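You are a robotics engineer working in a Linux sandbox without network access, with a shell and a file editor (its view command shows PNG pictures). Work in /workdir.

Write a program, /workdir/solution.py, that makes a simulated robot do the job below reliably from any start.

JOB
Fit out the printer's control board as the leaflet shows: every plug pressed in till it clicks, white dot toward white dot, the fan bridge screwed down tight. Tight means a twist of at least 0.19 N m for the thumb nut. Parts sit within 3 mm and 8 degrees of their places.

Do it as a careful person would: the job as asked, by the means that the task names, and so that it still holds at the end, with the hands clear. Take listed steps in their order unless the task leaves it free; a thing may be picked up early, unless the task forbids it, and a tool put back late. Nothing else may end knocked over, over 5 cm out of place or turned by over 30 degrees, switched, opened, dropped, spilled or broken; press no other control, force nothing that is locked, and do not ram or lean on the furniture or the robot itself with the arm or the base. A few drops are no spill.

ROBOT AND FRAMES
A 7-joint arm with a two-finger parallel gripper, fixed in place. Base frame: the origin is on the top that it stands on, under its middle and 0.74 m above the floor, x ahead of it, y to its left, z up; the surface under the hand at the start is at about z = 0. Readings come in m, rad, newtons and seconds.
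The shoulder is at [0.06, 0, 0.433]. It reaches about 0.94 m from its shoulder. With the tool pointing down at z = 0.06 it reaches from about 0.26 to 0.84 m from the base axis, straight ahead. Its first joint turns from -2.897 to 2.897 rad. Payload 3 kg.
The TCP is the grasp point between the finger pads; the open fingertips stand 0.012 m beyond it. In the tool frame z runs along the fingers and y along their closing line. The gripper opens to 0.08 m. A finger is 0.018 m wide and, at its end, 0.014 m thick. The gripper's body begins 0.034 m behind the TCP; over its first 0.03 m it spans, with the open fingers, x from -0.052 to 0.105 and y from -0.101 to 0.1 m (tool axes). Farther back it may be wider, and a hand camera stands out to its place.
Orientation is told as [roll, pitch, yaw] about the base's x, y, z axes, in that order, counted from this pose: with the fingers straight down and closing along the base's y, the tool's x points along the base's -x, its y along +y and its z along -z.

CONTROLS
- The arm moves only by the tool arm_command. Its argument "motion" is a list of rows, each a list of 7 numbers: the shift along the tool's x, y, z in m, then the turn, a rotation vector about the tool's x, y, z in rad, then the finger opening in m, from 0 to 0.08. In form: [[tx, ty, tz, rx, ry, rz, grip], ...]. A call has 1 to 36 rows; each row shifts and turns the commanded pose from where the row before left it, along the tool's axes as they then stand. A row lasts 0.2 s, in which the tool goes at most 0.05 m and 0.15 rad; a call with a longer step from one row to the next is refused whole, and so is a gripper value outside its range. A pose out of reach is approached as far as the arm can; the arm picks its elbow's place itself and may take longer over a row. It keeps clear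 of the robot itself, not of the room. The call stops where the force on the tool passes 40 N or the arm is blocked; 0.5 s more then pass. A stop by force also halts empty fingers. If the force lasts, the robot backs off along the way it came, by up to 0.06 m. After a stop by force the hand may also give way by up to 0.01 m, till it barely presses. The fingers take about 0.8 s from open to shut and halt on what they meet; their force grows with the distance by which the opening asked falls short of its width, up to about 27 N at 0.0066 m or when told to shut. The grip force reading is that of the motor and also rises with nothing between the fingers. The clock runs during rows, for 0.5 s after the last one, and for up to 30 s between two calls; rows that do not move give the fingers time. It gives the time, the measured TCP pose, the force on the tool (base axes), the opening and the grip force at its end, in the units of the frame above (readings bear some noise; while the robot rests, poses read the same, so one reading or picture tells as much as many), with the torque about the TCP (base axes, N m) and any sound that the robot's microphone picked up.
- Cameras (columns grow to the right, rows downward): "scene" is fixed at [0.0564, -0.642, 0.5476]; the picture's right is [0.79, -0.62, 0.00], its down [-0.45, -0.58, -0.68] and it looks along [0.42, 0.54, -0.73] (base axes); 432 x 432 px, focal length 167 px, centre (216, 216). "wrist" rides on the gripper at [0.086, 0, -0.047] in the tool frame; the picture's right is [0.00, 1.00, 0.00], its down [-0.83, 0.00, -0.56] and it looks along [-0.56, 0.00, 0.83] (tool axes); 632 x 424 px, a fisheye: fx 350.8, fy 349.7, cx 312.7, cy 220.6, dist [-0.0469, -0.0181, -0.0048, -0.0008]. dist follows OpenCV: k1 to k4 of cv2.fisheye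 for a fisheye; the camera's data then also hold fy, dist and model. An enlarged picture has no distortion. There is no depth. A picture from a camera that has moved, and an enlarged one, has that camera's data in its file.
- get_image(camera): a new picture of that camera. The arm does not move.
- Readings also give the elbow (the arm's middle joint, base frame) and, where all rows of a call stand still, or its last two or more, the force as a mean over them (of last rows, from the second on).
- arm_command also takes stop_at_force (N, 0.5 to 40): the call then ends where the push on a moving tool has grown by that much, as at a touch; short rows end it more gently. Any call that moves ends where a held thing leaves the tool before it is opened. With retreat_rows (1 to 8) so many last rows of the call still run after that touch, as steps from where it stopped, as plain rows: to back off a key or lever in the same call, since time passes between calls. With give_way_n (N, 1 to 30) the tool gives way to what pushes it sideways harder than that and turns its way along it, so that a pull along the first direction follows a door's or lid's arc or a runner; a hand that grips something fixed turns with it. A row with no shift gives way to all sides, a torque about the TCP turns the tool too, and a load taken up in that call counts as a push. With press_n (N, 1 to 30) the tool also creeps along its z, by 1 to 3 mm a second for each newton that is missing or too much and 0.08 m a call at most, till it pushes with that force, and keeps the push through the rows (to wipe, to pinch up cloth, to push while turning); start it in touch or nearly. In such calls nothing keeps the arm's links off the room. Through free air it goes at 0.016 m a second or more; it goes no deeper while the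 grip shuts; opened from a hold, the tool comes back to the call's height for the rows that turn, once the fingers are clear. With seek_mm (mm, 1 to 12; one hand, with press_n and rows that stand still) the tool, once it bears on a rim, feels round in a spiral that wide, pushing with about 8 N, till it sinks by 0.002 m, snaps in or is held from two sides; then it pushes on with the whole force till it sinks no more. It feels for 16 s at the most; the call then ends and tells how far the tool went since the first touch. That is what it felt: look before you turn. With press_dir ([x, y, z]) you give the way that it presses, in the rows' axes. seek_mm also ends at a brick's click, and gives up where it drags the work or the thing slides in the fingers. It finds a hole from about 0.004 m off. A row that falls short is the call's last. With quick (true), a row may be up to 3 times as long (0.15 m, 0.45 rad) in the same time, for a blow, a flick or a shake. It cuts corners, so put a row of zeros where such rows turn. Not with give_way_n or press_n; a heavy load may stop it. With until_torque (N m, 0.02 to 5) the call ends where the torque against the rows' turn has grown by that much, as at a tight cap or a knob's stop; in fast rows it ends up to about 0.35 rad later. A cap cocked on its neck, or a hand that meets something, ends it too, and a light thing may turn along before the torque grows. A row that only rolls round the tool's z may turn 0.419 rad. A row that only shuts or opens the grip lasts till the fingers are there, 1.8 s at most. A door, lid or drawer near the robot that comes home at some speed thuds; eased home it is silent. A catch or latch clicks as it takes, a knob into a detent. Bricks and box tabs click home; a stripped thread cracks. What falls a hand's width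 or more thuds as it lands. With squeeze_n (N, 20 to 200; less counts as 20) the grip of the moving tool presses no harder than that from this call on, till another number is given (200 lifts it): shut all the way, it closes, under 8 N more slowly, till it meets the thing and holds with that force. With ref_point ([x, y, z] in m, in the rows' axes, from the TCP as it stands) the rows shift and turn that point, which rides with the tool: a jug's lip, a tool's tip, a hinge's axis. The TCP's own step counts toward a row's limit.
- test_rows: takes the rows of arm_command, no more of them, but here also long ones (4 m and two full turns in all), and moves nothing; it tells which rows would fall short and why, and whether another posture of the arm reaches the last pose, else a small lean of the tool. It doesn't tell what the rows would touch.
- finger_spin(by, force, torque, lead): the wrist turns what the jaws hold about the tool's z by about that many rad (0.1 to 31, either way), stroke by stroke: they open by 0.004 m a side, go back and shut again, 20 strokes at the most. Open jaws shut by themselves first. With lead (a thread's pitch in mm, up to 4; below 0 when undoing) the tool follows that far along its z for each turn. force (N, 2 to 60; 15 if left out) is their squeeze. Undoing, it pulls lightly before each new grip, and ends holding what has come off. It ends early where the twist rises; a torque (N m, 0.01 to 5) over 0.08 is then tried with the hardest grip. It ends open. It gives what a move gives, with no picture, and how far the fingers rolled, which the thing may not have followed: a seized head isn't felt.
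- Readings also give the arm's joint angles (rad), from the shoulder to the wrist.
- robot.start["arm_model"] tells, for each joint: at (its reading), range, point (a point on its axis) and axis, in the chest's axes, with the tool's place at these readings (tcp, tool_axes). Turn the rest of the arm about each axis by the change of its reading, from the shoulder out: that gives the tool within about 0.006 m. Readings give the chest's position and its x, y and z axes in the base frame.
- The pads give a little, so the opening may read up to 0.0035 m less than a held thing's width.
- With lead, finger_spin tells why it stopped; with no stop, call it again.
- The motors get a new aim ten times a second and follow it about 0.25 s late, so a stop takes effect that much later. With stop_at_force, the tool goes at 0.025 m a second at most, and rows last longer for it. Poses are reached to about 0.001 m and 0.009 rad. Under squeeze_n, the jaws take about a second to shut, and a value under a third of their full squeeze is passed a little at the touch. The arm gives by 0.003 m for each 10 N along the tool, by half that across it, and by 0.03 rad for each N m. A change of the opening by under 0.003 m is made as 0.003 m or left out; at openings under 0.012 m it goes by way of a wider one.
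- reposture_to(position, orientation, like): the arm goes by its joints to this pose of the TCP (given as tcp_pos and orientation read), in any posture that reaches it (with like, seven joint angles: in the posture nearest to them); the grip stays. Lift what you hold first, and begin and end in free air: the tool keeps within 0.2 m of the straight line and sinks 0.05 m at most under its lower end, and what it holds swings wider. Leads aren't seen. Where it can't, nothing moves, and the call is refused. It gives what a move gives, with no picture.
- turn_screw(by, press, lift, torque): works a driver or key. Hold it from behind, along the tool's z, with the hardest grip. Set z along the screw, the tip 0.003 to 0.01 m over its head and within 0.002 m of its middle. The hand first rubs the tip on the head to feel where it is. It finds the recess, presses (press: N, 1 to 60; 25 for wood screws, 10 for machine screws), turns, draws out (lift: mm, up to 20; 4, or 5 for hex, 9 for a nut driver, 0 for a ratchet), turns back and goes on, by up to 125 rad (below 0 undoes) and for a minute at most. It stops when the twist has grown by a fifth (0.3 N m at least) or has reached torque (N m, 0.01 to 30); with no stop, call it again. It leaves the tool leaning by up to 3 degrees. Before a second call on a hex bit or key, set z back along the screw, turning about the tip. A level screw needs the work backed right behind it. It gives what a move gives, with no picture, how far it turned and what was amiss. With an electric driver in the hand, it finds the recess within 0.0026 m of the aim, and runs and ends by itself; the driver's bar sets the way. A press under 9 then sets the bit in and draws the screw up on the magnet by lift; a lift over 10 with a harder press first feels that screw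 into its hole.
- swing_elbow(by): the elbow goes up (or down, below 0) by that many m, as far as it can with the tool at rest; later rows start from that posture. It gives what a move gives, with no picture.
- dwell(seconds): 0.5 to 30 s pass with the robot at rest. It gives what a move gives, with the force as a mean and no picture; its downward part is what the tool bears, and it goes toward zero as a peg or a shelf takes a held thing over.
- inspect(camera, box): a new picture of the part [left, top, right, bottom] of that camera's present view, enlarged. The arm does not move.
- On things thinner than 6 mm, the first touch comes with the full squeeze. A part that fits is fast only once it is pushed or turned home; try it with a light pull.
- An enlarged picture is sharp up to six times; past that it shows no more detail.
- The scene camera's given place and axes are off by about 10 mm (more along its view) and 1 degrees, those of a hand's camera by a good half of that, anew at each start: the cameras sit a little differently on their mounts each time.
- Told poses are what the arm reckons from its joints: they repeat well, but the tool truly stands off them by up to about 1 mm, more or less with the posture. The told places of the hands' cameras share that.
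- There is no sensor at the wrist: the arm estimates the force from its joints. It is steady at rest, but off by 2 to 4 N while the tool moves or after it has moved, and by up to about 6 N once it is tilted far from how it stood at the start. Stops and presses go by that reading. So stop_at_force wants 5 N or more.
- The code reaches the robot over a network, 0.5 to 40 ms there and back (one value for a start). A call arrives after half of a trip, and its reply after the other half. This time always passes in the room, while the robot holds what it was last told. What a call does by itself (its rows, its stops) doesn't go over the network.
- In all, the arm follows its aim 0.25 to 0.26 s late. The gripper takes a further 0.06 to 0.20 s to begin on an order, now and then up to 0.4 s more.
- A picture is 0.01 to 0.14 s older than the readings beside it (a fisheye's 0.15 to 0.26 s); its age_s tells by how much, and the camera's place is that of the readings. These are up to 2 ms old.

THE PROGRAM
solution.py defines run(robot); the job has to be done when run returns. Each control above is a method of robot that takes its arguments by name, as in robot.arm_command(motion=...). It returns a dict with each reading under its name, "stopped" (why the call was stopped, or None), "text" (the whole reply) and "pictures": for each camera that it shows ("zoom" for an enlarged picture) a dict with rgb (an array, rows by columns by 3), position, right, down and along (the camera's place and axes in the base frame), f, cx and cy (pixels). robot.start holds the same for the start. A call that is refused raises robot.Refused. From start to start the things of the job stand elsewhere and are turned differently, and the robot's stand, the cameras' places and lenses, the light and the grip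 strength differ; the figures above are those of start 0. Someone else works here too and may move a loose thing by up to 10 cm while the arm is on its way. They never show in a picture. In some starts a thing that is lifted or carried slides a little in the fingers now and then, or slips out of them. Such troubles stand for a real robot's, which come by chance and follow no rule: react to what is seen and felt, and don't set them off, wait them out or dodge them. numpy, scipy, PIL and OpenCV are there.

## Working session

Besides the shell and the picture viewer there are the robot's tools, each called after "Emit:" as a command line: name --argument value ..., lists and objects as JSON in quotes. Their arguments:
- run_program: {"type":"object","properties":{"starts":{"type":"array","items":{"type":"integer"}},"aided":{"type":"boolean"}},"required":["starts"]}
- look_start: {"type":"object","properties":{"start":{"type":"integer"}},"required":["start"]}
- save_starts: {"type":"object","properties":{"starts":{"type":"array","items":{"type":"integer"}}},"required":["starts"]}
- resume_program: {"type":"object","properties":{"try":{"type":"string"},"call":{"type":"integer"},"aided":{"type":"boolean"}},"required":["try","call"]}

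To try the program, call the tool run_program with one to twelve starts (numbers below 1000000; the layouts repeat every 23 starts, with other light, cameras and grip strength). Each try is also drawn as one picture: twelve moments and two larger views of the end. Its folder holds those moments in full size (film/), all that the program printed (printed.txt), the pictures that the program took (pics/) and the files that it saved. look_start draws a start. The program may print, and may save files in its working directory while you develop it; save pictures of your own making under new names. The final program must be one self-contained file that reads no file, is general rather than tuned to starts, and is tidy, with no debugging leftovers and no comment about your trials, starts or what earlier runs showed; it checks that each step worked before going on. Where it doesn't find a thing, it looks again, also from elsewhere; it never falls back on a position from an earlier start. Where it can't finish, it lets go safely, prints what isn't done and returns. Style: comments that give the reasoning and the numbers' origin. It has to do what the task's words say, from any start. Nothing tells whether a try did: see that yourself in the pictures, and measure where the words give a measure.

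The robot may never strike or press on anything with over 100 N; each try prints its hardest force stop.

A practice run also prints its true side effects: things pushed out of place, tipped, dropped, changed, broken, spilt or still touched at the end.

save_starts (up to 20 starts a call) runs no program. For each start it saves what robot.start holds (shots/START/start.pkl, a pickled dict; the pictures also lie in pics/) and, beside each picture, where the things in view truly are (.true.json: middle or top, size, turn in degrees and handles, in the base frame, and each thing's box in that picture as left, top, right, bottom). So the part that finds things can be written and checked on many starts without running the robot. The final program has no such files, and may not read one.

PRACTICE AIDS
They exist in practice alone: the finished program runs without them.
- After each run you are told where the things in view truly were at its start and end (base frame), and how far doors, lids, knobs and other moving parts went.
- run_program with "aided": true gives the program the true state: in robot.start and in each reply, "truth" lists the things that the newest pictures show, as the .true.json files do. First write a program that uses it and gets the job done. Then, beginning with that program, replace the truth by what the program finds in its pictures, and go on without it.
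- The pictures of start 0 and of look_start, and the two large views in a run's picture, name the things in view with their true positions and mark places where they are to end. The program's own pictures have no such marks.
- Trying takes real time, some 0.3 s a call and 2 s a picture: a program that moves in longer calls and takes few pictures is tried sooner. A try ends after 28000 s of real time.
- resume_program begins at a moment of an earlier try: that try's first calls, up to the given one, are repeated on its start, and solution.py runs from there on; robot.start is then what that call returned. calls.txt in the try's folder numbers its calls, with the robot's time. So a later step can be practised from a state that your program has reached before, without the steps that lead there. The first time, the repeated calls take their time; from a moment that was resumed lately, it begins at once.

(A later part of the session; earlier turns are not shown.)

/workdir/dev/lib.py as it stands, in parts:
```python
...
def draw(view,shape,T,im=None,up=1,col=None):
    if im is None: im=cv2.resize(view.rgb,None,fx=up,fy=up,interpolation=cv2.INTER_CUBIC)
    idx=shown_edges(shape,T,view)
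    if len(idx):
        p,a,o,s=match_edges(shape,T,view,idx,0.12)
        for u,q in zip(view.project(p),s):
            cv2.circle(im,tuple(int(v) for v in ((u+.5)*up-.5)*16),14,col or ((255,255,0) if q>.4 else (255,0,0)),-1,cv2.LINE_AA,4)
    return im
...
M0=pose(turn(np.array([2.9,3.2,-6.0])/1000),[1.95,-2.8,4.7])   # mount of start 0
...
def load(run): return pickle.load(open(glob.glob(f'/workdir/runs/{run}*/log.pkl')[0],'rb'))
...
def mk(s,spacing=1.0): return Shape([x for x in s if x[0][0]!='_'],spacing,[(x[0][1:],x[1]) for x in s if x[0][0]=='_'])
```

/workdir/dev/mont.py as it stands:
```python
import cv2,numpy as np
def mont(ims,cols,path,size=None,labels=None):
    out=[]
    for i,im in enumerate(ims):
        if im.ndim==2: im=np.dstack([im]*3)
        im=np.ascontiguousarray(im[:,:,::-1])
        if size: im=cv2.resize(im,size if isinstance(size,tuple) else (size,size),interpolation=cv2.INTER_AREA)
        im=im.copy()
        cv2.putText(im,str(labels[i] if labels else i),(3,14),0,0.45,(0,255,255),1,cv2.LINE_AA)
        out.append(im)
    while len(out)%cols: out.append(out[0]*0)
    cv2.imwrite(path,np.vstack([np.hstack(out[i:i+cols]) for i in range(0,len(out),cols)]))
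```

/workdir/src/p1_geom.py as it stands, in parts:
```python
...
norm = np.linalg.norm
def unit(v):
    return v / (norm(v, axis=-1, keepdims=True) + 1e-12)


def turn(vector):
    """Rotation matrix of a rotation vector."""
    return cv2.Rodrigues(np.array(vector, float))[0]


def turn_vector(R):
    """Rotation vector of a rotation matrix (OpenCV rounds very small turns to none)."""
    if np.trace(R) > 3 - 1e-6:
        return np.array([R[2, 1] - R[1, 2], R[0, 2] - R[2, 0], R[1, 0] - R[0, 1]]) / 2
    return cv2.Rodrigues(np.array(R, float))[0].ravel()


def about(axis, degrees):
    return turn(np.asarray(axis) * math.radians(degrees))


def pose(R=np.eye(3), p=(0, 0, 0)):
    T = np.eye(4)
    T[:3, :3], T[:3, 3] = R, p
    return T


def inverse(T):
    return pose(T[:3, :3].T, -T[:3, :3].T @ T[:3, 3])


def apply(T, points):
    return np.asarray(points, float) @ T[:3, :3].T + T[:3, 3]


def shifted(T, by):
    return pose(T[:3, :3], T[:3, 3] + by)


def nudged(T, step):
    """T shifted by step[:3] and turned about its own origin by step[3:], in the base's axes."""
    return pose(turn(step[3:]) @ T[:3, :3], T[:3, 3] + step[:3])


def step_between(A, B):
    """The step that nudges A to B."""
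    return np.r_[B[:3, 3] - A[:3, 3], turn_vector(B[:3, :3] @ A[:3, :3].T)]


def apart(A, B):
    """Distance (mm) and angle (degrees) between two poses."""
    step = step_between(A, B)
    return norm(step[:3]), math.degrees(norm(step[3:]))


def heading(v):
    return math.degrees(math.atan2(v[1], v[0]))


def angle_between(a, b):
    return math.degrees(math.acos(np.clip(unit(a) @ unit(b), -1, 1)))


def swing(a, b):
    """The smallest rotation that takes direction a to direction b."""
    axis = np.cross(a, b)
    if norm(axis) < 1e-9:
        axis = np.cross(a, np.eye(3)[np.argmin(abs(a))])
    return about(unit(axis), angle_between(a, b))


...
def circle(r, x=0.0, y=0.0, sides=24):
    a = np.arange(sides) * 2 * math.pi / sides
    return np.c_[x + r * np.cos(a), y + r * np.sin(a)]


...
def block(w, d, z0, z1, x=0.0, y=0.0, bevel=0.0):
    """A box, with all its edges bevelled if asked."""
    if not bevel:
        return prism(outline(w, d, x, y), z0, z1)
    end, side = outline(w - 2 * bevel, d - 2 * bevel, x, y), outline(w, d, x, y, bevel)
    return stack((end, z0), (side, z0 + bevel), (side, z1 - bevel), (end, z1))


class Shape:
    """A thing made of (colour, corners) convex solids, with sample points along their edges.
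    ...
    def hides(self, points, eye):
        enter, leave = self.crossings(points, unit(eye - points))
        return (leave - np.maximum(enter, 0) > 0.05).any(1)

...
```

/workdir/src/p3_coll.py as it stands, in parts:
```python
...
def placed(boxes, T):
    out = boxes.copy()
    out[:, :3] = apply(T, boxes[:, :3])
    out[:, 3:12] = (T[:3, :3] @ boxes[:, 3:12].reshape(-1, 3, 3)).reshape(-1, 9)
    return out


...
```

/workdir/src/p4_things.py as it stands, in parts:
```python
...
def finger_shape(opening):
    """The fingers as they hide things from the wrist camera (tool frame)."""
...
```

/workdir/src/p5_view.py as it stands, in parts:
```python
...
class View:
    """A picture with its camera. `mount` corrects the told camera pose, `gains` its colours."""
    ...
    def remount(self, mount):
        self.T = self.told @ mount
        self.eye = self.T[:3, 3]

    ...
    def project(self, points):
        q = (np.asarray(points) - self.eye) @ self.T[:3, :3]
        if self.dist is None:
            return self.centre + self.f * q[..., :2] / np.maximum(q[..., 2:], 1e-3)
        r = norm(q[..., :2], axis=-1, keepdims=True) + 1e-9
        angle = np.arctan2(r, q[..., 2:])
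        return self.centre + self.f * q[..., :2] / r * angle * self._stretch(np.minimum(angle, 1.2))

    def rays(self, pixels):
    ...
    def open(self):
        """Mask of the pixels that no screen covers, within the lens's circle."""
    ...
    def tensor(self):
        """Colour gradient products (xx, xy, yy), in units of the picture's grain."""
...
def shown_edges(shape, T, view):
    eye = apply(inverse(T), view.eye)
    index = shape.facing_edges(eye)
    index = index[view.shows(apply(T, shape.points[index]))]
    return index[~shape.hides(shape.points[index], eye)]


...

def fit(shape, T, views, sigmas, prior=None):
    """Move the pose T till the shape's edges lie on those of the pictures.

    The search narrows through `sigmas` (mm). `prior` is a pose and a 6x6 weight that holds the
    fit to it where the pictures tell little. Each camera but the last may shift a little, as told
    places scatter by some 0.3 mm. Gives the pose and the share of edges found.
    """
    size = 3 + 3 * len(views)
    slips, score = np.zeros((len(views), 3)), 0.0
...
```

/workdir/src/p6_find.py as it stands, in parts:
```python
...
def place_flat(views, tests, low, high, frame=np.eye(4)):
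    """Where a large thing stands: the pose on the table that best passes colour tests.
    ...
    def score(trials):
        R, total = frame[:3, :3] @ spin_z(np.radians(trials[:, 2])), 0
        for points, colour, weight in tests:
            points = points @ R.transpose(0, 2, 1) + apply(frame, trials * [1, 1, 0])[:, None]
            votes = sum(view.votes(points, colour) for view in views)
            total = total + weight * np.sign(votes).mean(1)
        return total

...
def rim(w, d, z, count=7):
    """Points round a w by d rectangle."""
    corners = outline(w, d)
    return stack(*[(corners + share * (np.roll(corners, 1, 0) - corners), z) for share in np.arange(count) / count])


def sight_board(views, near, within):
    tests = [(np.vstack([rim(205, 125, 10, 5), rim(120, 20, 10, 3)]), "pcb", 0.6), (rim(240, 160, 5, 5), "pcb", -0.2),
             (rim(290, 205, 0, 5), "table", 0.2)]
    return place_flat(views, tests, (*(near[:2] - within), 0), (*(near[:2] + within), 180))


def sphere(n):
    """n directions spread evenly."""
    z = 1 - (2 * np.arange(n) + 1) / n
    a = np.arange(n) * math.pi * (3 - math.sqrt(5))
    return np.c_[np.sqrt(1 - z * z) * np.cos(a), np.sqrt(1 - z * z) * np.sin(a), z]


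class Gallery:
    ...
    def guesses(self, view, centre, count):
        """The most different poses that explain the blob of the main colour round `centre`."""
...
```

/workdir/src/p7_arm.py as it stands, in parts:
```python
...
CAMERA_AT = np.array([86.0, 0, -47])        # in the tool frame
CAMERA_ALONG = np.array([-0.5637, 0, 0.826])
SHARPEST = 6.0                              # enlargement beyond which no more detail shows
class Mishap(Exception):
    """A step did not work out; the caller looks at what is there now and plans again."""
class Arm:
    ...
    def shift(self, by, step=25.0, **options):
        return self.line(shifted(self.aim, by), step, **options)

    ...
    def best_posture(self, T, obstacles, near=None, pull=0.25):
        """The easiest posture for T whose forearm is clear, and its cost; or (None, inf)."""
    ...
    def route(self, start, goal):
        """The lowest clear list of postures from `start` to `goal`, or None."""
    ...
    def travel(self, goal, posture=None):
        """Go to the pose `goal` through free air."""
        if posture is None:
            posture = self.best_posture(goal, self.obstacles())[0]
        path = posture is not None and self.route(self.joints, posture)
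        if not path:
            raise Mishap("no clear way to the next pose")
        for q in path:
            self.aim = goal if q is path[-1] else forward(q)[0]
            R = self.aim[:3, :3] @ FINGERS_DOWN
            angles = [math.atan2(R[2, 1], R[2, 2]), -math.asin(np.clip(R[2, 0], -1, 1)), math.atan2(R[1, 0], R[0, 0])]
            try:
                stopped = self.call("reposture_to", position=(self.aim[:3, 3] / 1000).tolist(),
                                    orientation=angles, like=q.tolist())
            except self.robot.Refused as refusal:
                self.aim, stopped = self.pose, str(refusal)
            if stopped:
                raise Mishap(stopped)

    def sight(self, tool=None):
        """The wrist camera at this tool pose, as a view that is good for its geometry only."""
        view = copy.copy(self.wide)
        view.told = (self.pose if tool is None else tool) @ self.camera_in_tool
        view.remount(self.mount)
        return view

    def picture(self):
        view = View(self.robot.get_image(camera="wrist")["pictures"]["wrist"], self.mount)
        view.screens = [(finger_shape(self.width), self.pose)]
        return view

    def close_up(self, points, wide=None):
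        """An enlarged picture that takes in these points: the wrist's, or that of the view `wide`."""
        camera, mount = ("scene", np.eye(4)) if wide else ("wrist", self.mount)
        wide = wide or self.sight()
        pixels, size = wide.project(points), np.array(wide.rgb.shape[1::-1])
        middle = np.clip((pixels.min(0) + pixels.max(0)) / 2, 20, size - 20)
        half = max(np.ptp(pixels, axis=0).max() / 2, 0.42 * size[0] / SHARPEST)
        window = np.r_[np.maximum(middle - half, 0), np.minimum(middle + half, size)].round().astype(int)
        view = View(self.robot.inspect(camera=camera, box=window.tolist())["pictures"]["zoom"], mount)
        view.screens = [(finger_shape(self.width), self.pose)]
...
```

View /workdir/pics/a.jpg

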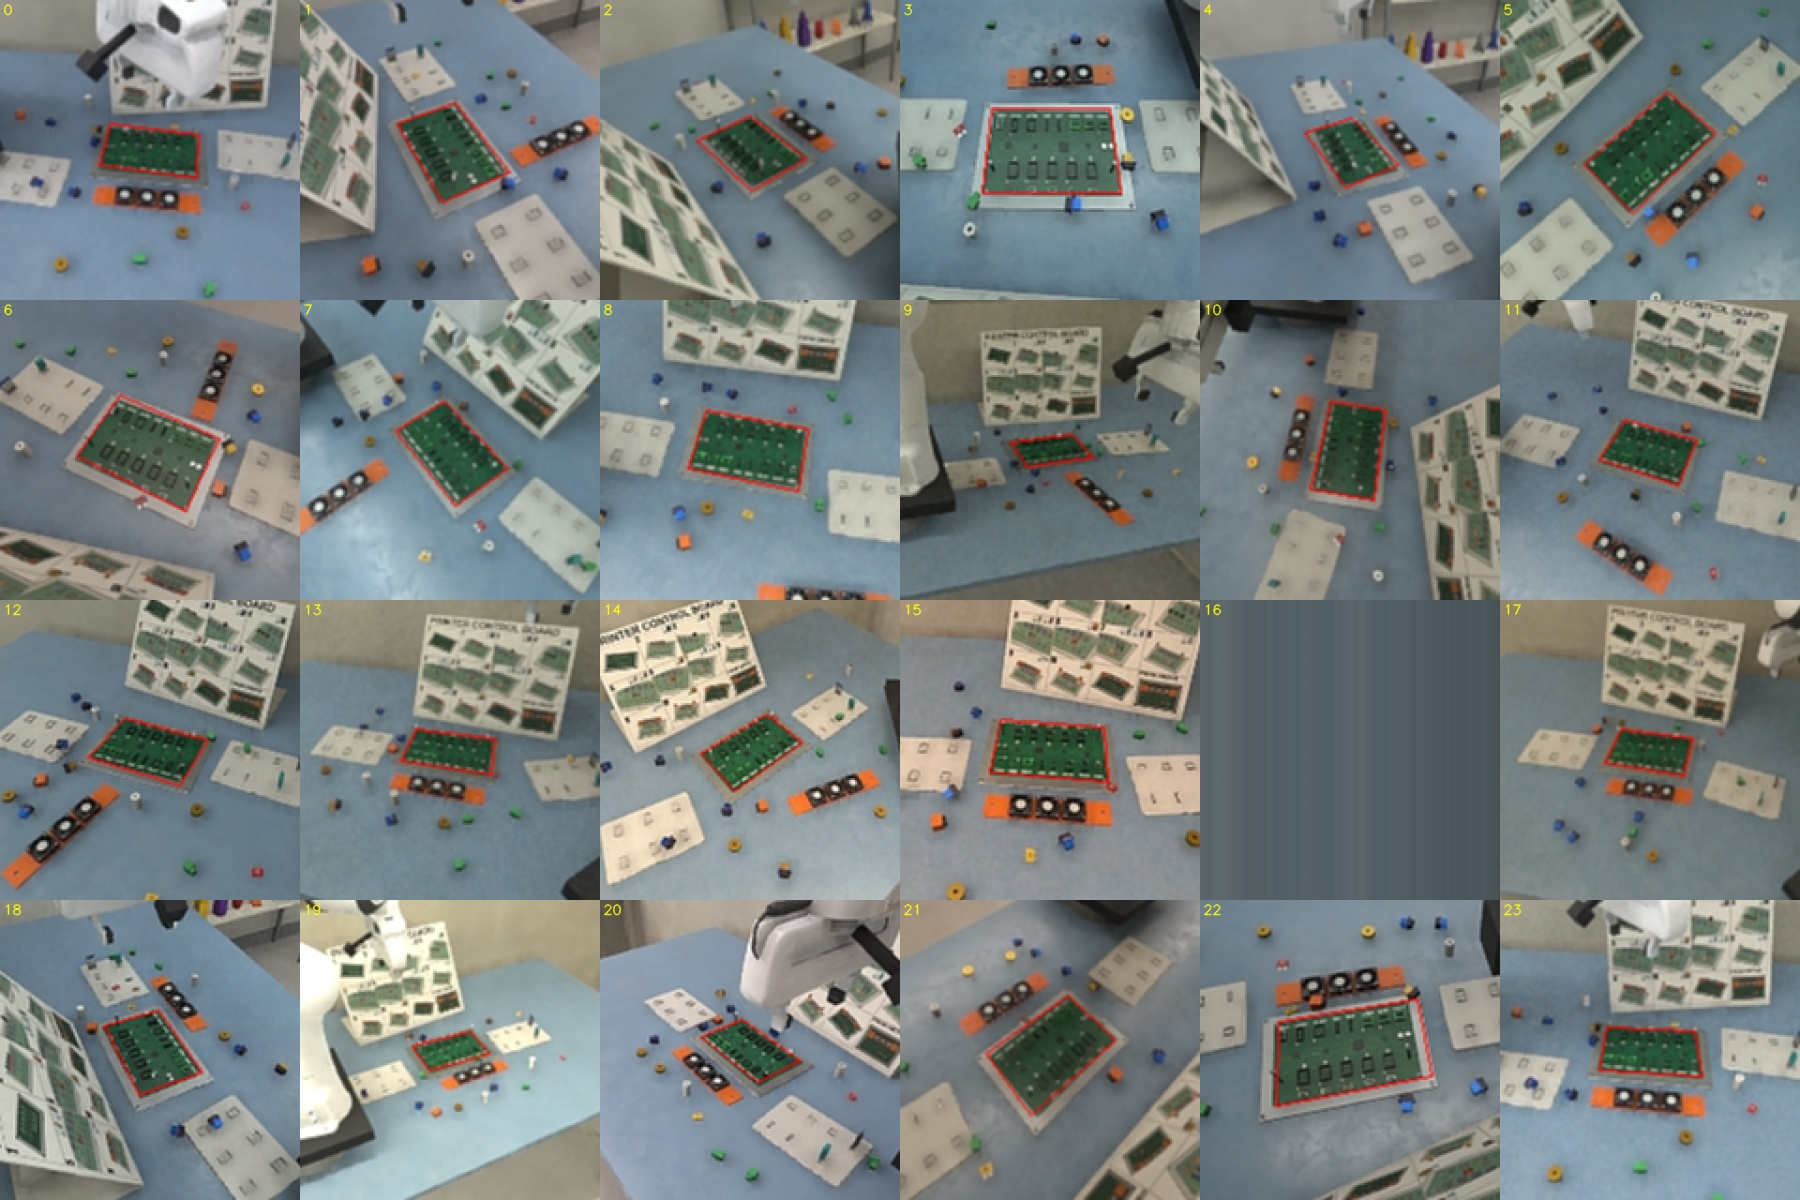

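```bash
cd /workdir; python - <<'E'
s=open('src/p6_find.py').read()
s=s.replace("weight * np.sign(votes).mean(1)","weight * (votes > 0).mean(1)")
s=s.replace('''def sphere(n):''','''def sight_leaflet(views, board):
    def face(half, shares):
        return np.array([share * LEAFLET_RIDGE + x * X for x in half for share in shares])

    inside = np.vstack([face(np.linspace(-200, 200, 13), [0.015, 0.07]), face((-202, -185, 185, 202), (0.15, 0.3, 0.5))])
    outside = np.vstack([face(np.linspace(-200, 200, 13), [0]) - 5 * Y, face((-217, 217), (0.02, 0.08, 0.15, 0.25))])
    tests = [(inside, "white", 0.3), (inside, "table", -0.7), (outside, "table", 0.7)]
    return place_flat(views, tests, (-300, 90, -45), (300, 400, 45), level(board))


def sight_holder(views, board, side):
    inside = np.vstack([rim(180, 120, 6), rim(140, 90, 6, 3)])
    tests = [(inside, "white", 0.6), (inside, "table", -0.6), (rim(198, 138, 0), "table", 0.4)]
    return place_flat(views, tests, (side * 290 - 110, -160, -40), (side * 290 + 110, 160, 40), level(board))


def sphere(n):''')
open('src/p6_find.py','w').write(s)
s=open('src/p1_geom.py').read()
s=s.replace('''def angle_between(a, b):''','''def level(T, z=0.0):
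    """T set upright at the height z."""
    return pose(swing(T[:3, 2], Z) @ T[:3, :3], (*T[:2, 3], z))


def angle_between(a, b):''')
open('src/p1_geom.py','w').write(s)
s=open('src/p7_arm.py').read()
a=s.index("    def sight(self")
s=s[:a]+'''    def sight(self, tool=None):
        """The wrist camera at this tool pose, as a view that is good for its geometry only."""
        view = copy.copy(self.wide)
        view.told = (self.pose if tool is None else tool) @ self.camera_in_tool
        view.remount(self.mount)
        return view

    def picture(self, points=None):
        """The wrist camera's whole picture, or an enlarged one that takes in these points."""
        if points is None:
            picture = self.robot.get_image(camera="wrist")["pictures"]["wrist"]
        else:
            pixels, size = self.sight().project(points), self.wide.size
            middle = np.clip((pixels.min(0) + pixels.max(0)) / 2, 20, size - 20)
            half = max(np.ptp(pixels, axis=0).max() / 2, 0.42 * size[0] / SHARPEST)
            window = np.r_[np.maximum(middle - half, 0), np.minimum(middle + half, size)].round().astype(int)
            picture = self.robot.inspect(camera="wrist", box=window.tolist())["pictures"]["zoom"]
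        view = View(picture, self.mount, self.wide.gains)
        view.screens = [(finger_shape(round(self.width)), self.pose)]
        return view
'''
open('src/p7_arm.py','w').write(s)
E
cat > src/p8_bench.py <<'E'
# ----------------------------------------------------------------------------------------------
# What is known about the bench, and looking for it
# ----------------------------------------------------------------------------------------------

UNSEEN_ROOM = np.array([box((-2000, -2000, 0), (2000, 2000, 275))])    # nothing tops the leaflet
STAND_SHAPE = Shape([("black", block(450, 356, 72, 103, -75, 46)), ("black", block(400, 280, 0, 72, -100, 45)),
                     ("white", block(230, 170, 103, 440, 25))], 500)
UPRIGHT = np.diag([0, 0, 1e3, 1e8, 1e8, 0])     # a fit's weight that keeps a thing flat on the table


class Bench:
    def __init__(self, arm):
        self.arm = arm
        self.board = self.leaflet = None
        self.holders = []           # (shape, boxes, pose)
        self.parts = []
        self.board_looks = []       # (told camera pose, points on the board, the same as that camera saw them)
        arm.obstacles = self.obstacles

    def fixtures(self):
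        """Boxes of all that is not a part."""
        if self.leaflet is None:
            return np.vstack([UNSEEN_ROOM, STAND])
        return np.vstack([TABLE, STAND, placed(BOARD_BOXES, self.board), placed(LEAFLET_BOXES, self.leaflet),
                          *[placed(boxes, T) for _, boxes, T in self.holders]])

    def obstacles(self, but=None):
        return np.vstack([self.fixtures(), *[part.boxes for part in self.parts if part is not but]])

    def screens(self):
        return [(STAND_SHAPE, np.eye(4))] + ([] if self.leaflet is None else [(LEAFLET, self.leaflet)])

    def picture(self, points=None):
        view = self.arm.picture(points)
        view.screens += self.screens()
        return view

    def look_at(self, point, distance, dislike=lambda camera: 0.0):
        """Bring the wrist camera to where it has a free sight of the point from that far."""
        arm, obstacles, options = self.arm, self.obstacles(), []
        body = arm.body()
        for yaw, pitch, roll in itertools.product(range(0, 360, 20), (34, 17, 0, -15), (0, -25, 25)):
            R = about(Z, yaw) @ about(X, roll) @ about(Y, pitch) @ FINGERS_DOWN
            T = pose(R, point - R @ (CAMERA_AT + distance * CAMERA_ALONG))
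            camera = T @ arm.camera_in_tool
            ring = point + np.c_[circle(15, sides=4), np.zeros(4)]
            hidden = sum(shape.hides(apply(inverse(P), ring), apply(inverse(P), camera[:3, 3])).sum()
                         for shape, P in self.screens())
            if gap(placed(body, T), obstacles) >= 25:
                posture, cost = arm.best_posture(T, obstacles)
                if posture is not None:
                    options.append((cost + 3 * hidden + abs(roll) / 80 + dislike(camera), T, posture))
        for _, T, posture in sorted(options, key=lambda option: option[0])[:6]:
            path = arm.route(arm.joints, posture)
            if path:
                return arm.follow(path, T)
        raise Mishap("no place to look from")

    def look_down(self, point, height, along):
        """Look straight down on a point, the picture's long side along the direction `along`."""
        self.look_at(point, height, lambda camera: 30 * (1 + camera[2, 2]) - 3 * abs(camera[:3, 0] @ along))
        return self.picture()

    def measure_board(self, guesses, sigmas):
        """Fit the board in a new picture, and with all such fits so far the wrist camera's mount."""
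        view = self.picture(apply(guesses[0], rim(236, 156, 0, 2)))
        T, score = max((fit(BOARD, slide(BOARD, T, view, 4 * sigmas[0]), [view], sigmas) for T in guesses),
                       key=lambda result: result[1])
        print("board", round(score, 2), step_between(guesses[0], T)[:3])  # DEBUG
        if score < 0.25:
            return False
        points = BOARD.points[shown_edges(BOARD, T, view)]
        points = points[np.linspace(0, len(points) - 1, 16).astype(int)]
        self.board_looks.append((view.told, points, apply(inverse(view.T) @ T, points)))
        flat = level(T, BOARD_TOP)

        def unpack(z):
            return pose(turn(z[3:6] / 1000), z[:3]), nudged(flat, np.r_[z[6:9], 0, 0, z[9] / 1000])

        def misfit(z):
            mount, board = unpack(z)
            # Far pictures count for less. The last terms hold the mount and the board's height
            # to what is known of them beforehand.
            errors = [(apply(told @ mount, seen) - apply(board, points)).ravel() * 200 / norm(seen.mean(0))
                      for told, points, seen in self.board_looks]
            return np.concatenate([*errors, z[:3] / 4, z[3:6] / 8, z[8:9] * 3])

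        result = least_squares(misfit, np.ones(10), diff_step=1e-3)
        print("mount", result.x, np.sqrt((result.fun ** 2).mean()))  # DEBUG
        self.arm.mount, self.board = unpack(result.x)
        return True

    def find_board(self):
        """Find the board roughly in the start's pictures, else from high up; then exactly."""
        start = [View(picture) for picture in self.arm.robot.start["pictures"].values()]
        rough = [sight_board([view], np.array([300, 0]), np.array([500, 700])) for view in start]
        rough = [T for T, score in sorted(rough, key=lambda result: -result[1]) if score > 0.4]
        for T in rough + [pose(about(Z, a), about(Z, a) @ (520, 0, 0)) for a in (0, 40, 80, -40, -80)]:
            try:
                view = self.look_down(T[:3, 3], 440, T[:3, 0])
            except Mishap:
                continue
            T, score = sight_board([view], T[:3, 3], 250)
            T = level(T, BOARD_TOP)
            if score > 0.4 and self.measure_board([T, T @ pose(about(Z, 180))], (2, 1.5, 1, 0.7, 0.5, 0.4, 0.3, 0.3)):
                view.remount(self.arm.mount)
                return view
        raise Mishap("the board is nowhere to be seen")

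    def calibrate(self):
        """See the board from different sides, as the camera sits a little askew on its mount."""
        for x in (0, -40, 40, 0):
            def sameness(camera):
                return -min(apart(camera, told)[1] + 1.5 * angle_between(camera[:3, 2], told[:3, 2])
                            for told, _, _ in self.board_looks) / 30
            self.look_at(apply(self.board, (x, 0, 0)), 200, sameness)
            self.measure_board([self.board], (1.5, 1, 0.7, 0.5, 0.3, 0.2, 0.15, 0.15))
E
python - <<'E'
s=open('/workdir/src/p7_arm.py').read()
s=s.replace('''            raise Mishap("no clear way to the next pose")
        for q in path:''','''            raise Mishap("no clear way to the next pose")
        self.follow(path, goal)

    def follow(self, path, goal):
        for q in path:''')
open('/workdir/src/p7_arm.py','w').write(s)
s=open('/workdir/src/p5_view.py').read()
s=s.replace('''def fit(shape, T, views''','''def slide(shape, T, view, reach):
    """Shift T across the line of sight, by up to `reach` mm, to where most of its edges show."""
    index = shown_edges(shape, T, view)
    if len(index) < 12:
        return T
    index = index[::1 + len(index) // 250]
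    points = apply(T, shape.points[index])
    normals = unit(np.cross(points - view.eye, shape.tangents[index] @ T[:3, :3].T) @ view.T[:3, :2])
    steps = np.linspace(-reach, reach, 31)
    shifts = np.array([(a, b, 0) for a in steps for b in steps]) @ swing(Z, points.mean(0) - view.eye).T
    grid = view.project(points + shifts[:, None]).astype(np.float32)
    pitch = norm(grid[1] - grid[0], axis=1).mean()
    strength = view.tensor[..., :1] + view.tensor[..., 2:]
    field = cv2.GaussianBlur(view.tensor / (strength + 25), (0, 0), max(0.5, 0.6 * float(pitch)))
    xx, xy, yy = cv2.split(cv2.remap(field, grid, None, cv2.INTER_LINEAR))
    nx, ny = normals.T
    across = nx * nx * xx + 2 * nx * ny * xy + ny * ny * yy
    return shifted(T, shifts[(2 * across - xx - yy).sum(1).argmax()])


def fit(shape, T, views''')
open('/workdir/src/p5_view.py','w').write(s)
E
cat >> dev/lib.py <<'E'
class Rec:
    """robot proxy that logs every call (pictures as jpg-free arrays) to log.pkl"""
    def __init__(s,robot): s.r=robot; s.start=robot.start; s.Refused=robot.Refused; s.f=open('rec.pkl','wb'); s.n=0; s.put('start',{},robot.start); s.t=0
    def put(s,name,kw,r):
        r=dict(r); r['pictures']={k:{**p,'rgb':cv2.imencode('.jpg',np.ascontiguousarray(p['rgb'][:,:,::-1]),[cv2.IMWRITE_JPEG_QUALITY,96,cv2.IMWRITE_JPEG_SAMPLING_FACTOR,cv2.IMWRITE_JPEG_SAMPLING_FACTOR_444])[1]} for k,p in (r.get('pictures') or {}).items()}
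        pickle.dump((name,kw,r),s.f); s.f.flush()
    def __getattr__(s,name):
        def f(**kw):
            t=time.time(); r=getattr(s.r,name)(**kw); s.t+=time.time()-t; s.n+=1; s.put(name,kw,r); return r
        return f
def rec(run):
    f=open(glob.glob(f'/workdir/runs/{run}*/rec.pkl')[0],'rb'); L=[]
    while True:
        try: L.append(pickle.load(f))
        except EOFError: return L
def P_(l,k=None):
    p=l[2]['pictures']; p=p[k] if k else list(p.values())[-1]
    return {**p,'rgb':cv2.imdecode(p['rgb'],1)[:,:,::-1]}
E
cat > solution.py <<'E'
import sys,time; sys.path.insert(0,'/workdir/dev')
from lib import *
def run(robot):
    t0=time.time(); robot=Rec(robot); a=Arm(robot); b=Bench(a)
    a.shift((390-a.pose[2,3])*Z,45)
    v=b.find_board()
    b.leaflet,s=sight_leaflet([v],b.board); L=inverse(b.board)@b.leaflet; print('leaflet',s,L[:2,3],heading(L[:3,0]))
    V=[v]
    for x in (-230,230):
        V.append(b.look_down(apply(b.board,(x,-70,0)),440,b.board[:3,1]))
    b.calibrate()
    pickle.dump((b.board,a.mount,b.leaflet),open('b.pkl','wb'))
    print(t0,time.time()-t0,robot.t,a.reading['t'])
E
df -h /workdir | tail -1
```

```text
/dev/vda        252G  1.6G   80G   2% /
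```

Emit:
run_program --starts '[0,13,16]' --aided true

```text
start 0: the program ran to its end; ended at 24 s after 16 calls; force stops 0; side effects: none; picture: runs/010_start0/film.png
truly, at the start (base frame, m): fan bridge middle [0.331, -0.376, 0.007], turned -45.0 degrees; white spacer middle [0.411, -0.045, 0.017], turned -120.0 degrees; white spacer middle [0.495, -0.465, 0.017], turned 52.0 degrees; blue motor driver middle [0.222, -0.271, 0.008], turned 120.0 degrees; blue motor driver middle [0.339, -0.178, 0.011], turned 153.0 degrees; blue motor driver middle [0.293, -0.046, 0.008], turned -70.0 degrees; blue motor driver middle [0.171, -0.203, 0.014], turned -59.0 degrees; gold motor driver middle [0.371, -0.142, 0.009], turned 135.0 degrees; green terminal plug middle [0.233, -0.466, 0.008], turned 148.0 degrees; green terminal plug middle [0.577, -0.649, 0.008], turned -82.0 degrees; green terminal plug middle [0.288, -0.58, 0.008], turned -158.0 degrees; red fuse middle [0.477, -0.518, 0.003], turned -81.0 degrees; yellow fuse middle [0.536, -0.25, 0.003], turned 57.0 degrees; orange relay middle [0.245, 0.028, 0.009], turned 149.0 degrees; wireless module middle [0.694, -0.477, 0.026], turned -50.0 degrees; teal firmware stick middle [0.625, -0.502, 0.027], turned -50.0 degrees
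truly, at the end (base frame, m): fan bridge middle [0.331, -0.376, 0.007], turned -45.0 degrees; white spacer middle [0.411, -0.045, 0.017], turned -120.0 degrees; white spacer middle [0.495, -0.465, 0.017], turned 52.0 degrees; blue motor driver middle [0.222, -0.271, 0.008], turned 120.0 degrees; blue motor driver middle [0.339, -0.178, 0.011], turned 153.0 degrees; blue motor driver middle [0.293, -0.046, 0.008], turned -70.0 degrees; blue motor driver middle [0.171, -0.203, 0.014], turned -59.0 degrees; gold motor driver middle [0.371, -0.142, 0.009], turned 135.0 degrees; green terminal plug middle [0.233, -0.466, 0.008], turned 148.0 degrees; green terminal plug middle [0.577, -0.649, 0.008], turned -82.0 degrees; green terminal plug middle [0.288, -0.58, 0.008], turned -158.0 degrees; red fuse middle [0.477, -0.518, 0.003], turned -81.0 degrees; yellow fuse middle [0.536, -0.25, 0.003], turned 57.0 degrees; orange relay middle [0.245, 0.028, 0.009], turned 149.0 degrees; wireless module middle [0.694, -0.477, 0.026], turned -50.0 degrees; teal firmware stick middle [0.625, -0.502, 0.027], turned -50.0 degrees
board 0.6 [0.76 4.61 5.03]
mount [-0.   -0.01  4.91  2.02  2.78  0.01 -1.44  0.35  0.03 -0.14] 0.18714679337057755
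leaflet 0.5596491228070175 [103.64 166.1 ] 9.990398608171493
board 0.58 [-7.13  1.93  1.28]
mount [ 2.34 -2.27  4.32  3.36  3.8  -6.9   2.86 -1.74  0.04  6.18] 0.26637348870936345
board 0.59 [-0.42 -0.97  0.73]
mount [ 2.8  -2.6   5.18  2.9   2.57 -4.87 -0.05  0.54 -0.31 -2.92] 0.34272064653957957
board 0.62 [ 1.89 -0.01  1.33]
mount [ 1.78 -4.16  4.99 -1.64  5.38 -9.34 -1.07  0.2  -0.22  3.72] 0.5211933604128695
board 0.54 [ 0.03  0.36 -0.35]
mount [ 1.72 -4.02  4.88 -1.56  5.41 -6.91 -0.05 -0.3  -0.17  0.05] 0.4914330548083721
1798707917.5817342 20.995499849319458 17.68297266960144 23.9

start 13: the program crashed; ended at 0 s after 1 calls; force stops 0; side effects: none; picture: runs/010_start13/film.png
truly, at the start (base frame, m): fan bridge middle [0.472, 0.235, 0.007], turned -135.0 degrees; white spacer middle [0.485, 0.335, 0.017], turned 26.0 degrees; white spacer middle [0.569, 0.367, 0.017], turned -10.0 degrees; blue motor driver middle [0.675, 0.226, 0.011], turned 73.0 degrees; blue motor driver middle [0.835, 0.221, 0.008], turned -134.0 degrees; blue motor driver middle [0.778, 0.296, 0.012], turned -28.0 degrees; blue motor driver middle [0.444, 0.363, 0.008], turned 78.0 degrees; gold motor driver middle [0.543, 0.451, 0.008], turned 61.0 degrees; green terminal plug middle [0.322, 0.131, 0.008], turned -173.0 degrees; green terminal plug middle [0.363, 0.227, 0.008], turned 76.0 degrees; green terminal plug middle [0.288, 0.297, 0.008], turned -108.0 degrees; red fuse middle [0.435, 0.095, 0.007], turned -128.0 degrees; yellow fuse middle [0.377, -0.107, 0.009], turned -66.0 degrees; orange relay middle [0.647, 0.262, 0.009], turned -47.0 degrees; wireless module middle [0.338, -0.133, 0.026], turned -115.0 degrees; teal firmware stick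 middle [0.286, -0.081, 0.027], turned -115.0 degrees
truly, at the end (base frame, m): fan bridge middle [0.472, 0.235, 0.007], turned -135.0 degrees; white spacer middle [0.485, 0.335, 0.017], turned 26.0 degrees; white spacer middle [0.569, 0.367, 0.017], turned -10.0 degrees; blue motor driver middle [0.675, 0.226, 0.011], turned 73.0 degrees; blue motor driver middle [0.835, 0.221, 0.008], turned -134.0 degrees; blue motor driver middle [0.778, 0.296, 0.012], turned -28.0 degrees; blue motor driver middle [0.444, 0.363, 0.008], turned 78.0 degrees; gold motor driver middle [0.543, 0.451, 0.008], turned 61.0 degrees; green terminal plug middle [0.322, 0.131, 0.008], turned -173.0 degrees; green terminal plug middle [0.363, 0.227, 0.008], turned 76.0 degrees; green terminal plug middle [0.288, 0.297, 0.008], turned -108.0 degrees; red fuse middle [0.435, 0.095, 0.007], turned -128.0 degrees; yellow fuse middle [0.377, -0.107, 0.009], turned -66.0 degrees; orange relay middle [0.647, 0.262, 0.009], turned -47.0 degrees; wireless module middle [0.338, -0.133, 0.026], turned -115.0 degrees; teal firmware stick middle [0.286, -0.081, 0.027], turned -115.0 degrees
Traceback (most recent call last):
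  File "solution.py", line 5, in run
    a.shift((390-a.pose[2,3])*Z,45)
    ~~~~~~~^^^^^^^^^^^^^^^^^^^^^^^^
  File "/workdir/src/p7_arm.py", line 64, in shift
    return self.line(shifted(self.aim, by), step, **options)
           ~~~~~~~~~^^^^^^^^^^^^^^^^^^^^^^^^^^^^^^^^^^^^^^^^
  File "/workdir/src/p7_arm.py", line 61, in line
    return self.call("arm_command", motion=np.array(rows).tolist(), **options)
           ~~~~~~~~~^^^^^^^^^^^^^^^^^^^^^^^^^^^^^^^^^^^^^^^^^^^^^^^^^^^^^^^^^^
  File "/workdir/src/p7_arm.py", line 47, in call
    self.reading = getattr(self.robot, control)(**arguments)
                   ~~~~~~~~~~~~~~~~~~~~~~~~~~~~^^^^^^^^^^^^^
  File "/workdir/dev/lib.py", line 56, in f
    t=time.time(); r=getattr(s.r,name)(**kw); s.t+=time.time()-t; s.n+=1; s.put(name,kw,r); return r
                     ~~~~~~~~~~~~~~~~~^^^^^^
Refused: 0.0801 is not a number from 0 to 0.08

start 16: the program ran to its end; ended at 24 s after 16 calls; force stops 0; side effects: none; picture: runs/010_start16/film.png
truly, at the start (base frame, m): fan bridge middle [0.426, 0.192, 0.007], turned -132.0 degrees; white spacer middle [0.52, 0.344, 0.017], turned -34.0 degrees; white spacer middle [0.302, 0.021, 0.017], turned 132.0 degrees; blue motor driver middle [0.431, 0.397, 0.008], turned 128.0 degrees; blue motor driver middle [0.661, 0.282, 0.014], turned 121.0 degrees; blue motor driver middle [0.556, 0.281, 0.012], turned -152.0 degrees; blue motor driver middle [0.617, 0.216, 0.01], turned -144.0 degrees; gold motor driver middle [0.373, 0.269, 0.008], turned 154.0 degrees; green terminal plug middle [0.263, 0.134, 0.008], turned 39.0 degrees; green terminal plug middle [0.198, 0.019, 0.008], turned 99.0 degrees; green terminal plug middle [0.4, -0.06,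 0.014], turned 79.0 degrees; red fuse middle [0.251, 0.062, 0.003], turned 173.0 degrees; yellow fuse middle [0.332, -0.149, 0.009], turned -62.0 degrees; orange relay middle [0.341, 0.303, 0.009], turned -73.0 degrees; wireless module middle [0.311, -0.199, 0.026], turned -135.0 degrees; teal firmware stick middle [0.279, -0.133, 0.027], turned -135.0 degrees
truly, at the end (base frame, m): fan bridge middle [0.426, 0.192, 0.007], turned -132.0 degrees; white spacer middle [0.302, 0.021, 0.017], turned 132.0 degrees; blue motor driver middle [0.556, 0.281, 0.012], turned -152.0 degrees; blue motor driver middle [0.617, 0.216, 0.01], turned -144.0 degrees; gold motor driver middle [0.373, 0.269, 0.008], turned 154.0 degrees; green terminal plug middle [0.263, 0.134, 0.008], turned 39.0 degrees; green terminal plug middle [0.198, 0.019, 0.008], turned 99.0 degrees; green terminal plug middle [0.4, -0.06, 0.014], turned 79.0 degrees; red fuse middle [0.251, 0.062, 0.003], turned 173.0 degrees; yellow fuse middle [0.332, -0.149, 0.009], turned -62.0 degrees; wireless module middle [0.311, -0.199, 0.026], turned -135.0 degrees; teal firmware stick middle [0.279, -0.133, 0.027], turned -135.0 degrees; thumb nut middle [0.725, 0.038, 0.007], turned -124.0 degrees; thumb nut middle [0.18, -0.128, 0.007], turned 46.0 degrees; driver holder middle [0.654, 0.326, 0.006], turned -135.0 degrees; plug holder middle [0.335, -0.125, 0.006], turned -135.0 degrees
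board 0.59 [6.96 0.85 0.42]
mount [-0.   -0.    0.4  -1.16 -1.36 -0.01  0.01 -0.78  0.    0.13] 0.048960090433985096
leaflet 0.5517543859649123 [109.33 174.25] -8.0012052883768
board 0.55 [-2.56 -3.86 -1.59]
mount [-2.74  1.46 -0.32  0.82  0.11  7.79  1.44  1.98 -0.01 -4.13] 0.25773090600948495
board 0.59 [-0.48 -1.    0.22]
mount [-2.23  0.4  -0.76 -2.48 -1.33  8.42  0.68  0.4   0.11 -2.23] 0.2934233640147836
board 0.61 [-0.35 -0.28  0.89]
mount [-1.91  0.28 -0.51 -2.58 -2.4  10.59  0.17  0.19  0.12 -5.14] 0.34664863259667755
board 0.51 [0.31 0.29 0.65]
mount [-1.85  0.14 -0.37 -3.16 -2.39 11.11 -0.28 -0.23  0.18 -0.24] 0.35691663037051213
1798707919.57541 21.153170108795166 17.682219982147217 24.1
```

```bash
cd /workdir/dev; cat > /tmp/v.py <<'E'
import sys; sys.path.insert(0,'/workdir/dev')
from lib import *
L8=load('008')
for l in L8[18:22]: print(l['r']['width'],l['box'])
for i in range(0,25,3):
    d=pickle.load(open(f'../shots/{i}/start.pkl','rb')); 
    class R: start=d
    a=Arm(R); print(a.camera_in_tool[:3,3],turn_vector(a.camera_in_tool[:3,:3])*1000,a.wide.f,a.wide.centre,a.wide.size)
mont([l['c']['rgb'] for l in L8[18:22]],4,'../pics/a.jpg',480)
print(L8[18]['r']['text'])
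E
python /tmp/v.py
```

```text
0.0499 [212, 324, 412, 424]
0.025 [212, 324, 412, 424]
0.012 [212, 324, 412, 424]
0.0 [212, 324, 412, 424]
[ 86.3   -0.33 -46.4 ] [-467.39 -470.77 1519.87] [350.8 349.7] [312.7 220.6] [632 424]
[ 86.44  -0.57 -46.51] [-466.05 -468.1  1520.66] [350.8 349.7] [312.7 220.6] [632 424]
[ 86.6   0.2 -46.5] [-467.17 -467.52 1520.13] [350.8 349.7] [312.7 220.6] [632 424]
[ 85.1  -0.3 -46.7] [-467.87 -467.14 1519.23] [350.8 349.7] [312.7 220.6] [632 424]
[ 85.4   -0.56 -46.7 ] [-466.67 -468.57 1520.97] [350.8 349.7] [312.7 220.6] [632 424]
[ 85.9  -0.6 -46.7] [-469.34 -468.76 1520.38] [350.8 349.7] [312.7 220.6] [632 424]
[ 87.2   0.2 -45.4] [-468.49 -468.77 1519.95] [350.8 349.7] [312.7 220.6] [632 424]
[ 85.1    0.04 -46.4 ] [-468.65 -468.98 1520.18] [350.8 349.7] [312.7 220.6] [632 424]
[ 85.5   -0.33 -46.5 ] [-468.7 -467.8 1518.5] [350.8 349.7] [312.7 220.6] [632 424]
t: 51.9
tcp_pos: [0.1992, -0.5596, 0.12]
orientation: [-0.002, 0.002, -1.22]
contact_force: [-0.4, -0.9, 0.9]
mean force: [-0.42, -0.78, 0.76]
wrist_torque: [0.15, -0.09, 0.06]
width: 0.0499
finger_force: 0.1
joint angles: [-1.333, 0.627, 0.005, 2.08, -0.012, 0.436, -0.098]
elbow: [0.12, -0.245, 0.6412]
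joints allow a turn about the tool's z of: [2.793, -4.189]
chest position: [-0.0, -0.0001, 0.4331]
chest axes: [[1.0, 0.0, 0.0], [0.0, 1.0, 0.0], [0.0, 0.0, 1.0]]
```

View /workdir/pics/a.jpg

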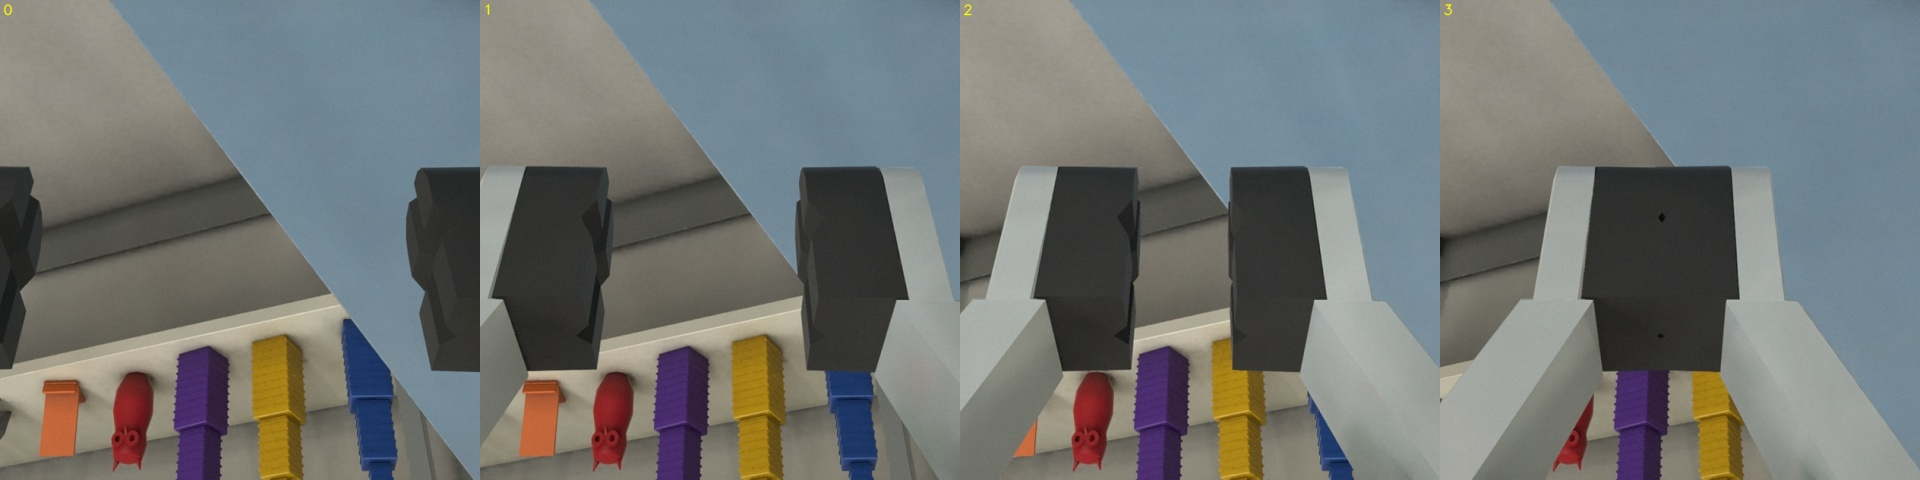

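```bash
cd /workdir/dev; cat > t_fing.py <<'E'
from lib import *
from types import SimpleNamespace as NS
L8=load('008')
def tool(r):
    roll,pitch,yaw=r['orientation']; return pose(turn(yaw*Z)@turn(pitch*Y)@turn(roll*X)@FINGERS_DOWN,1000*np.array(r['tcp_pos']))
C=[inverse(tool(l['r']))@View(l['c'],gains=1.).told for l in L8+load('007')+load('005')]
for i in range(25):
    d=pickle.load(open(f'../shots/{i}/start.pkl','rb')); C.append(inverse(tool(d))@View(d['pictures']['wrist']).told)
A=np.array([np.r_[c[:3,3],turn_vector(c[:3,:3])*1000] for c in C]); A=A[abs(A[:,0]-86)<5]; print(A.mean(0),A.std(0))
CT=pose(turn(A.mean(0)[3:]/1000),A.mean(0)[:3]); print(CT.round(4).tolist())
def m(p):
    s=[]
    for k in(-1,1):
        y=lambda t:k*(p.o/2+t)
        s.append(('black',np.array([(x*w,y(t),z) for x in(-1,1) for w,z,tt in((p.w0,p.z0,p.t0),(p.w1,p.z1,p.t1)) for t in(p.i,tt)])))
        s.append(('_any',np.array([(x*(w-.05),y(t),z) for x in(-1,1) for w,z,tt in((p.w0,p.z0,p.t0),(p.w1,p.z1,p.t1)) for t in(tt,tt+5)])))
        s.append(('_any',np.array([(x*10.5,y(t),z) for x in(-1,1) for z,tt in((p.z0,p.t0-.8),(-34,21)) for t in(tt,tt+8)])))
    return s
par=dict(o=50,w0=8.8,w1=8.7,z0=-5.7,z1=12.3,t0=11,t1=9.3,i=.3)
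ims=[]
for l in L8[19:22]:
    v=View(l['c'],M0,1.); v.told=CT; v.remount(M0); par['o']=l['r']['width']*1000
    sh=mk(m(NS(**par)),.7); T=slide(sh,np.eye(4),v,4); T,s=fit(sh,T,[v],[.6,.5,.4,.3,.2,.2],(T,np.diag([0,0,0,1e8,1e8,1e8]))); print(T[:3,3],s)
    ims.append(draw(v,sh,T))
mont(ims,3,'../pics/a.jpg')
E
python t_fing.py
```

```text
[  85.81   -0.23  -46.62 -468.23 -468.63 1519.63] [0.36 0.35 0.22 1.3  1.   0.77]
[[-0.0001, -0.8264, -0.563, 85.8117], [1.0, 0.0, -0.0003, -0.2325], [0.0002, -0.563, 0.8264, -46.6232], [0.0, 0.0, 0.0, 1.0]]
[-1.86 -0.19 -0.22] 0.390732270271462
[-3.29 -0.31  0.8 ] 0.43637428557901903
[-0.66 -1.5  -0.98] 0.18869355342410962
```

View /workdir/pics/a.jpg

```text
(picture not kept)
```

```bash
cd /workdir/dev; cat >> t_fing.py <<'E'
def corner(v,u):
    g=cv2.cvtColor(v.rgb,cv2.COLOR_RGB2GRAY); return cv2.cornerSubPix(g,np.array([u],'f4'),(4,4),(-1,-1),(3,30,.01))[0]
pts={'tipL':[(61,219),(763-632,219),(1469-1264,219)],'tipR':[(524,219),(1087-632,219),(1645-1264,219)],'baseL':[(16,391),(729-632,391),(1451-1264,391)],'baseR':[(562,393),(1114-632,393),(1658-1264,393)],
 'farL':[(62,486),(767-632,486),(1477-1264,486)],'farR':[(520,489),(1079-632,489),(1634-1264,489)]}
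for k,us in pts.items():
    obs=[]
    for l,u in zip(L8[19:22],us):
        v=View(l['c'],M0,1.); v.told=shifted(CT,Y*l['r']['width']*500*(1 if k[-1]=='L' else -1)); v.remount(M0); obs.append((v,corner(v,u)))
    print(k,tri(obs),tri(obs[::2]),[o[0].eye+o[0].rays(o[1])*((8.8 if k[0]!='f' else -8.8)-o[0].eye[0])/o[0].rays(o[1])[0] for o in obs[::2]])
E
python t_fing.py | tail -6
```

```text
tipL [14.27 -7.97  7.02] [14.14 -7.83  7.11] [array([ 8.8 , -9.48, 10.73]), array([ 8.8 , -8.55, 10.71])]
tipR [13.79  7.94  7.35] [13.65  7.79  7.44] [array([ 8.8 ,  9.05, 10.73]), array([ 8.8,  8.2, 10.7])]
baseL [15.31 -7.74 -7.87] [15.16 -7.6  -7.8 ] [array([ 8.8 , -9.58, -4.77]), array([ 8.8 , -8.44, -4.79])]
baseR [15.27  7.83 -7.83] [15.13  7.68 -7.76] [array([ 8.8 ,  9.34, -4.75]), array([ 8.8 ,  8.22, -4.76])]
farL [-0.22 -6.5  -7.99] [-0.39 -6.35 -7.93] [array([-8.8 , -8.36, -4.68]), array([-8.8 , -7.14, -4.67])]
farR [-0.44  6.56 -7.89] [-0.57  6.41 -7.84] [array([-8.8 ,  8.05, -4.65]), array([-8.8 ,  6.86, -4.65])]
```

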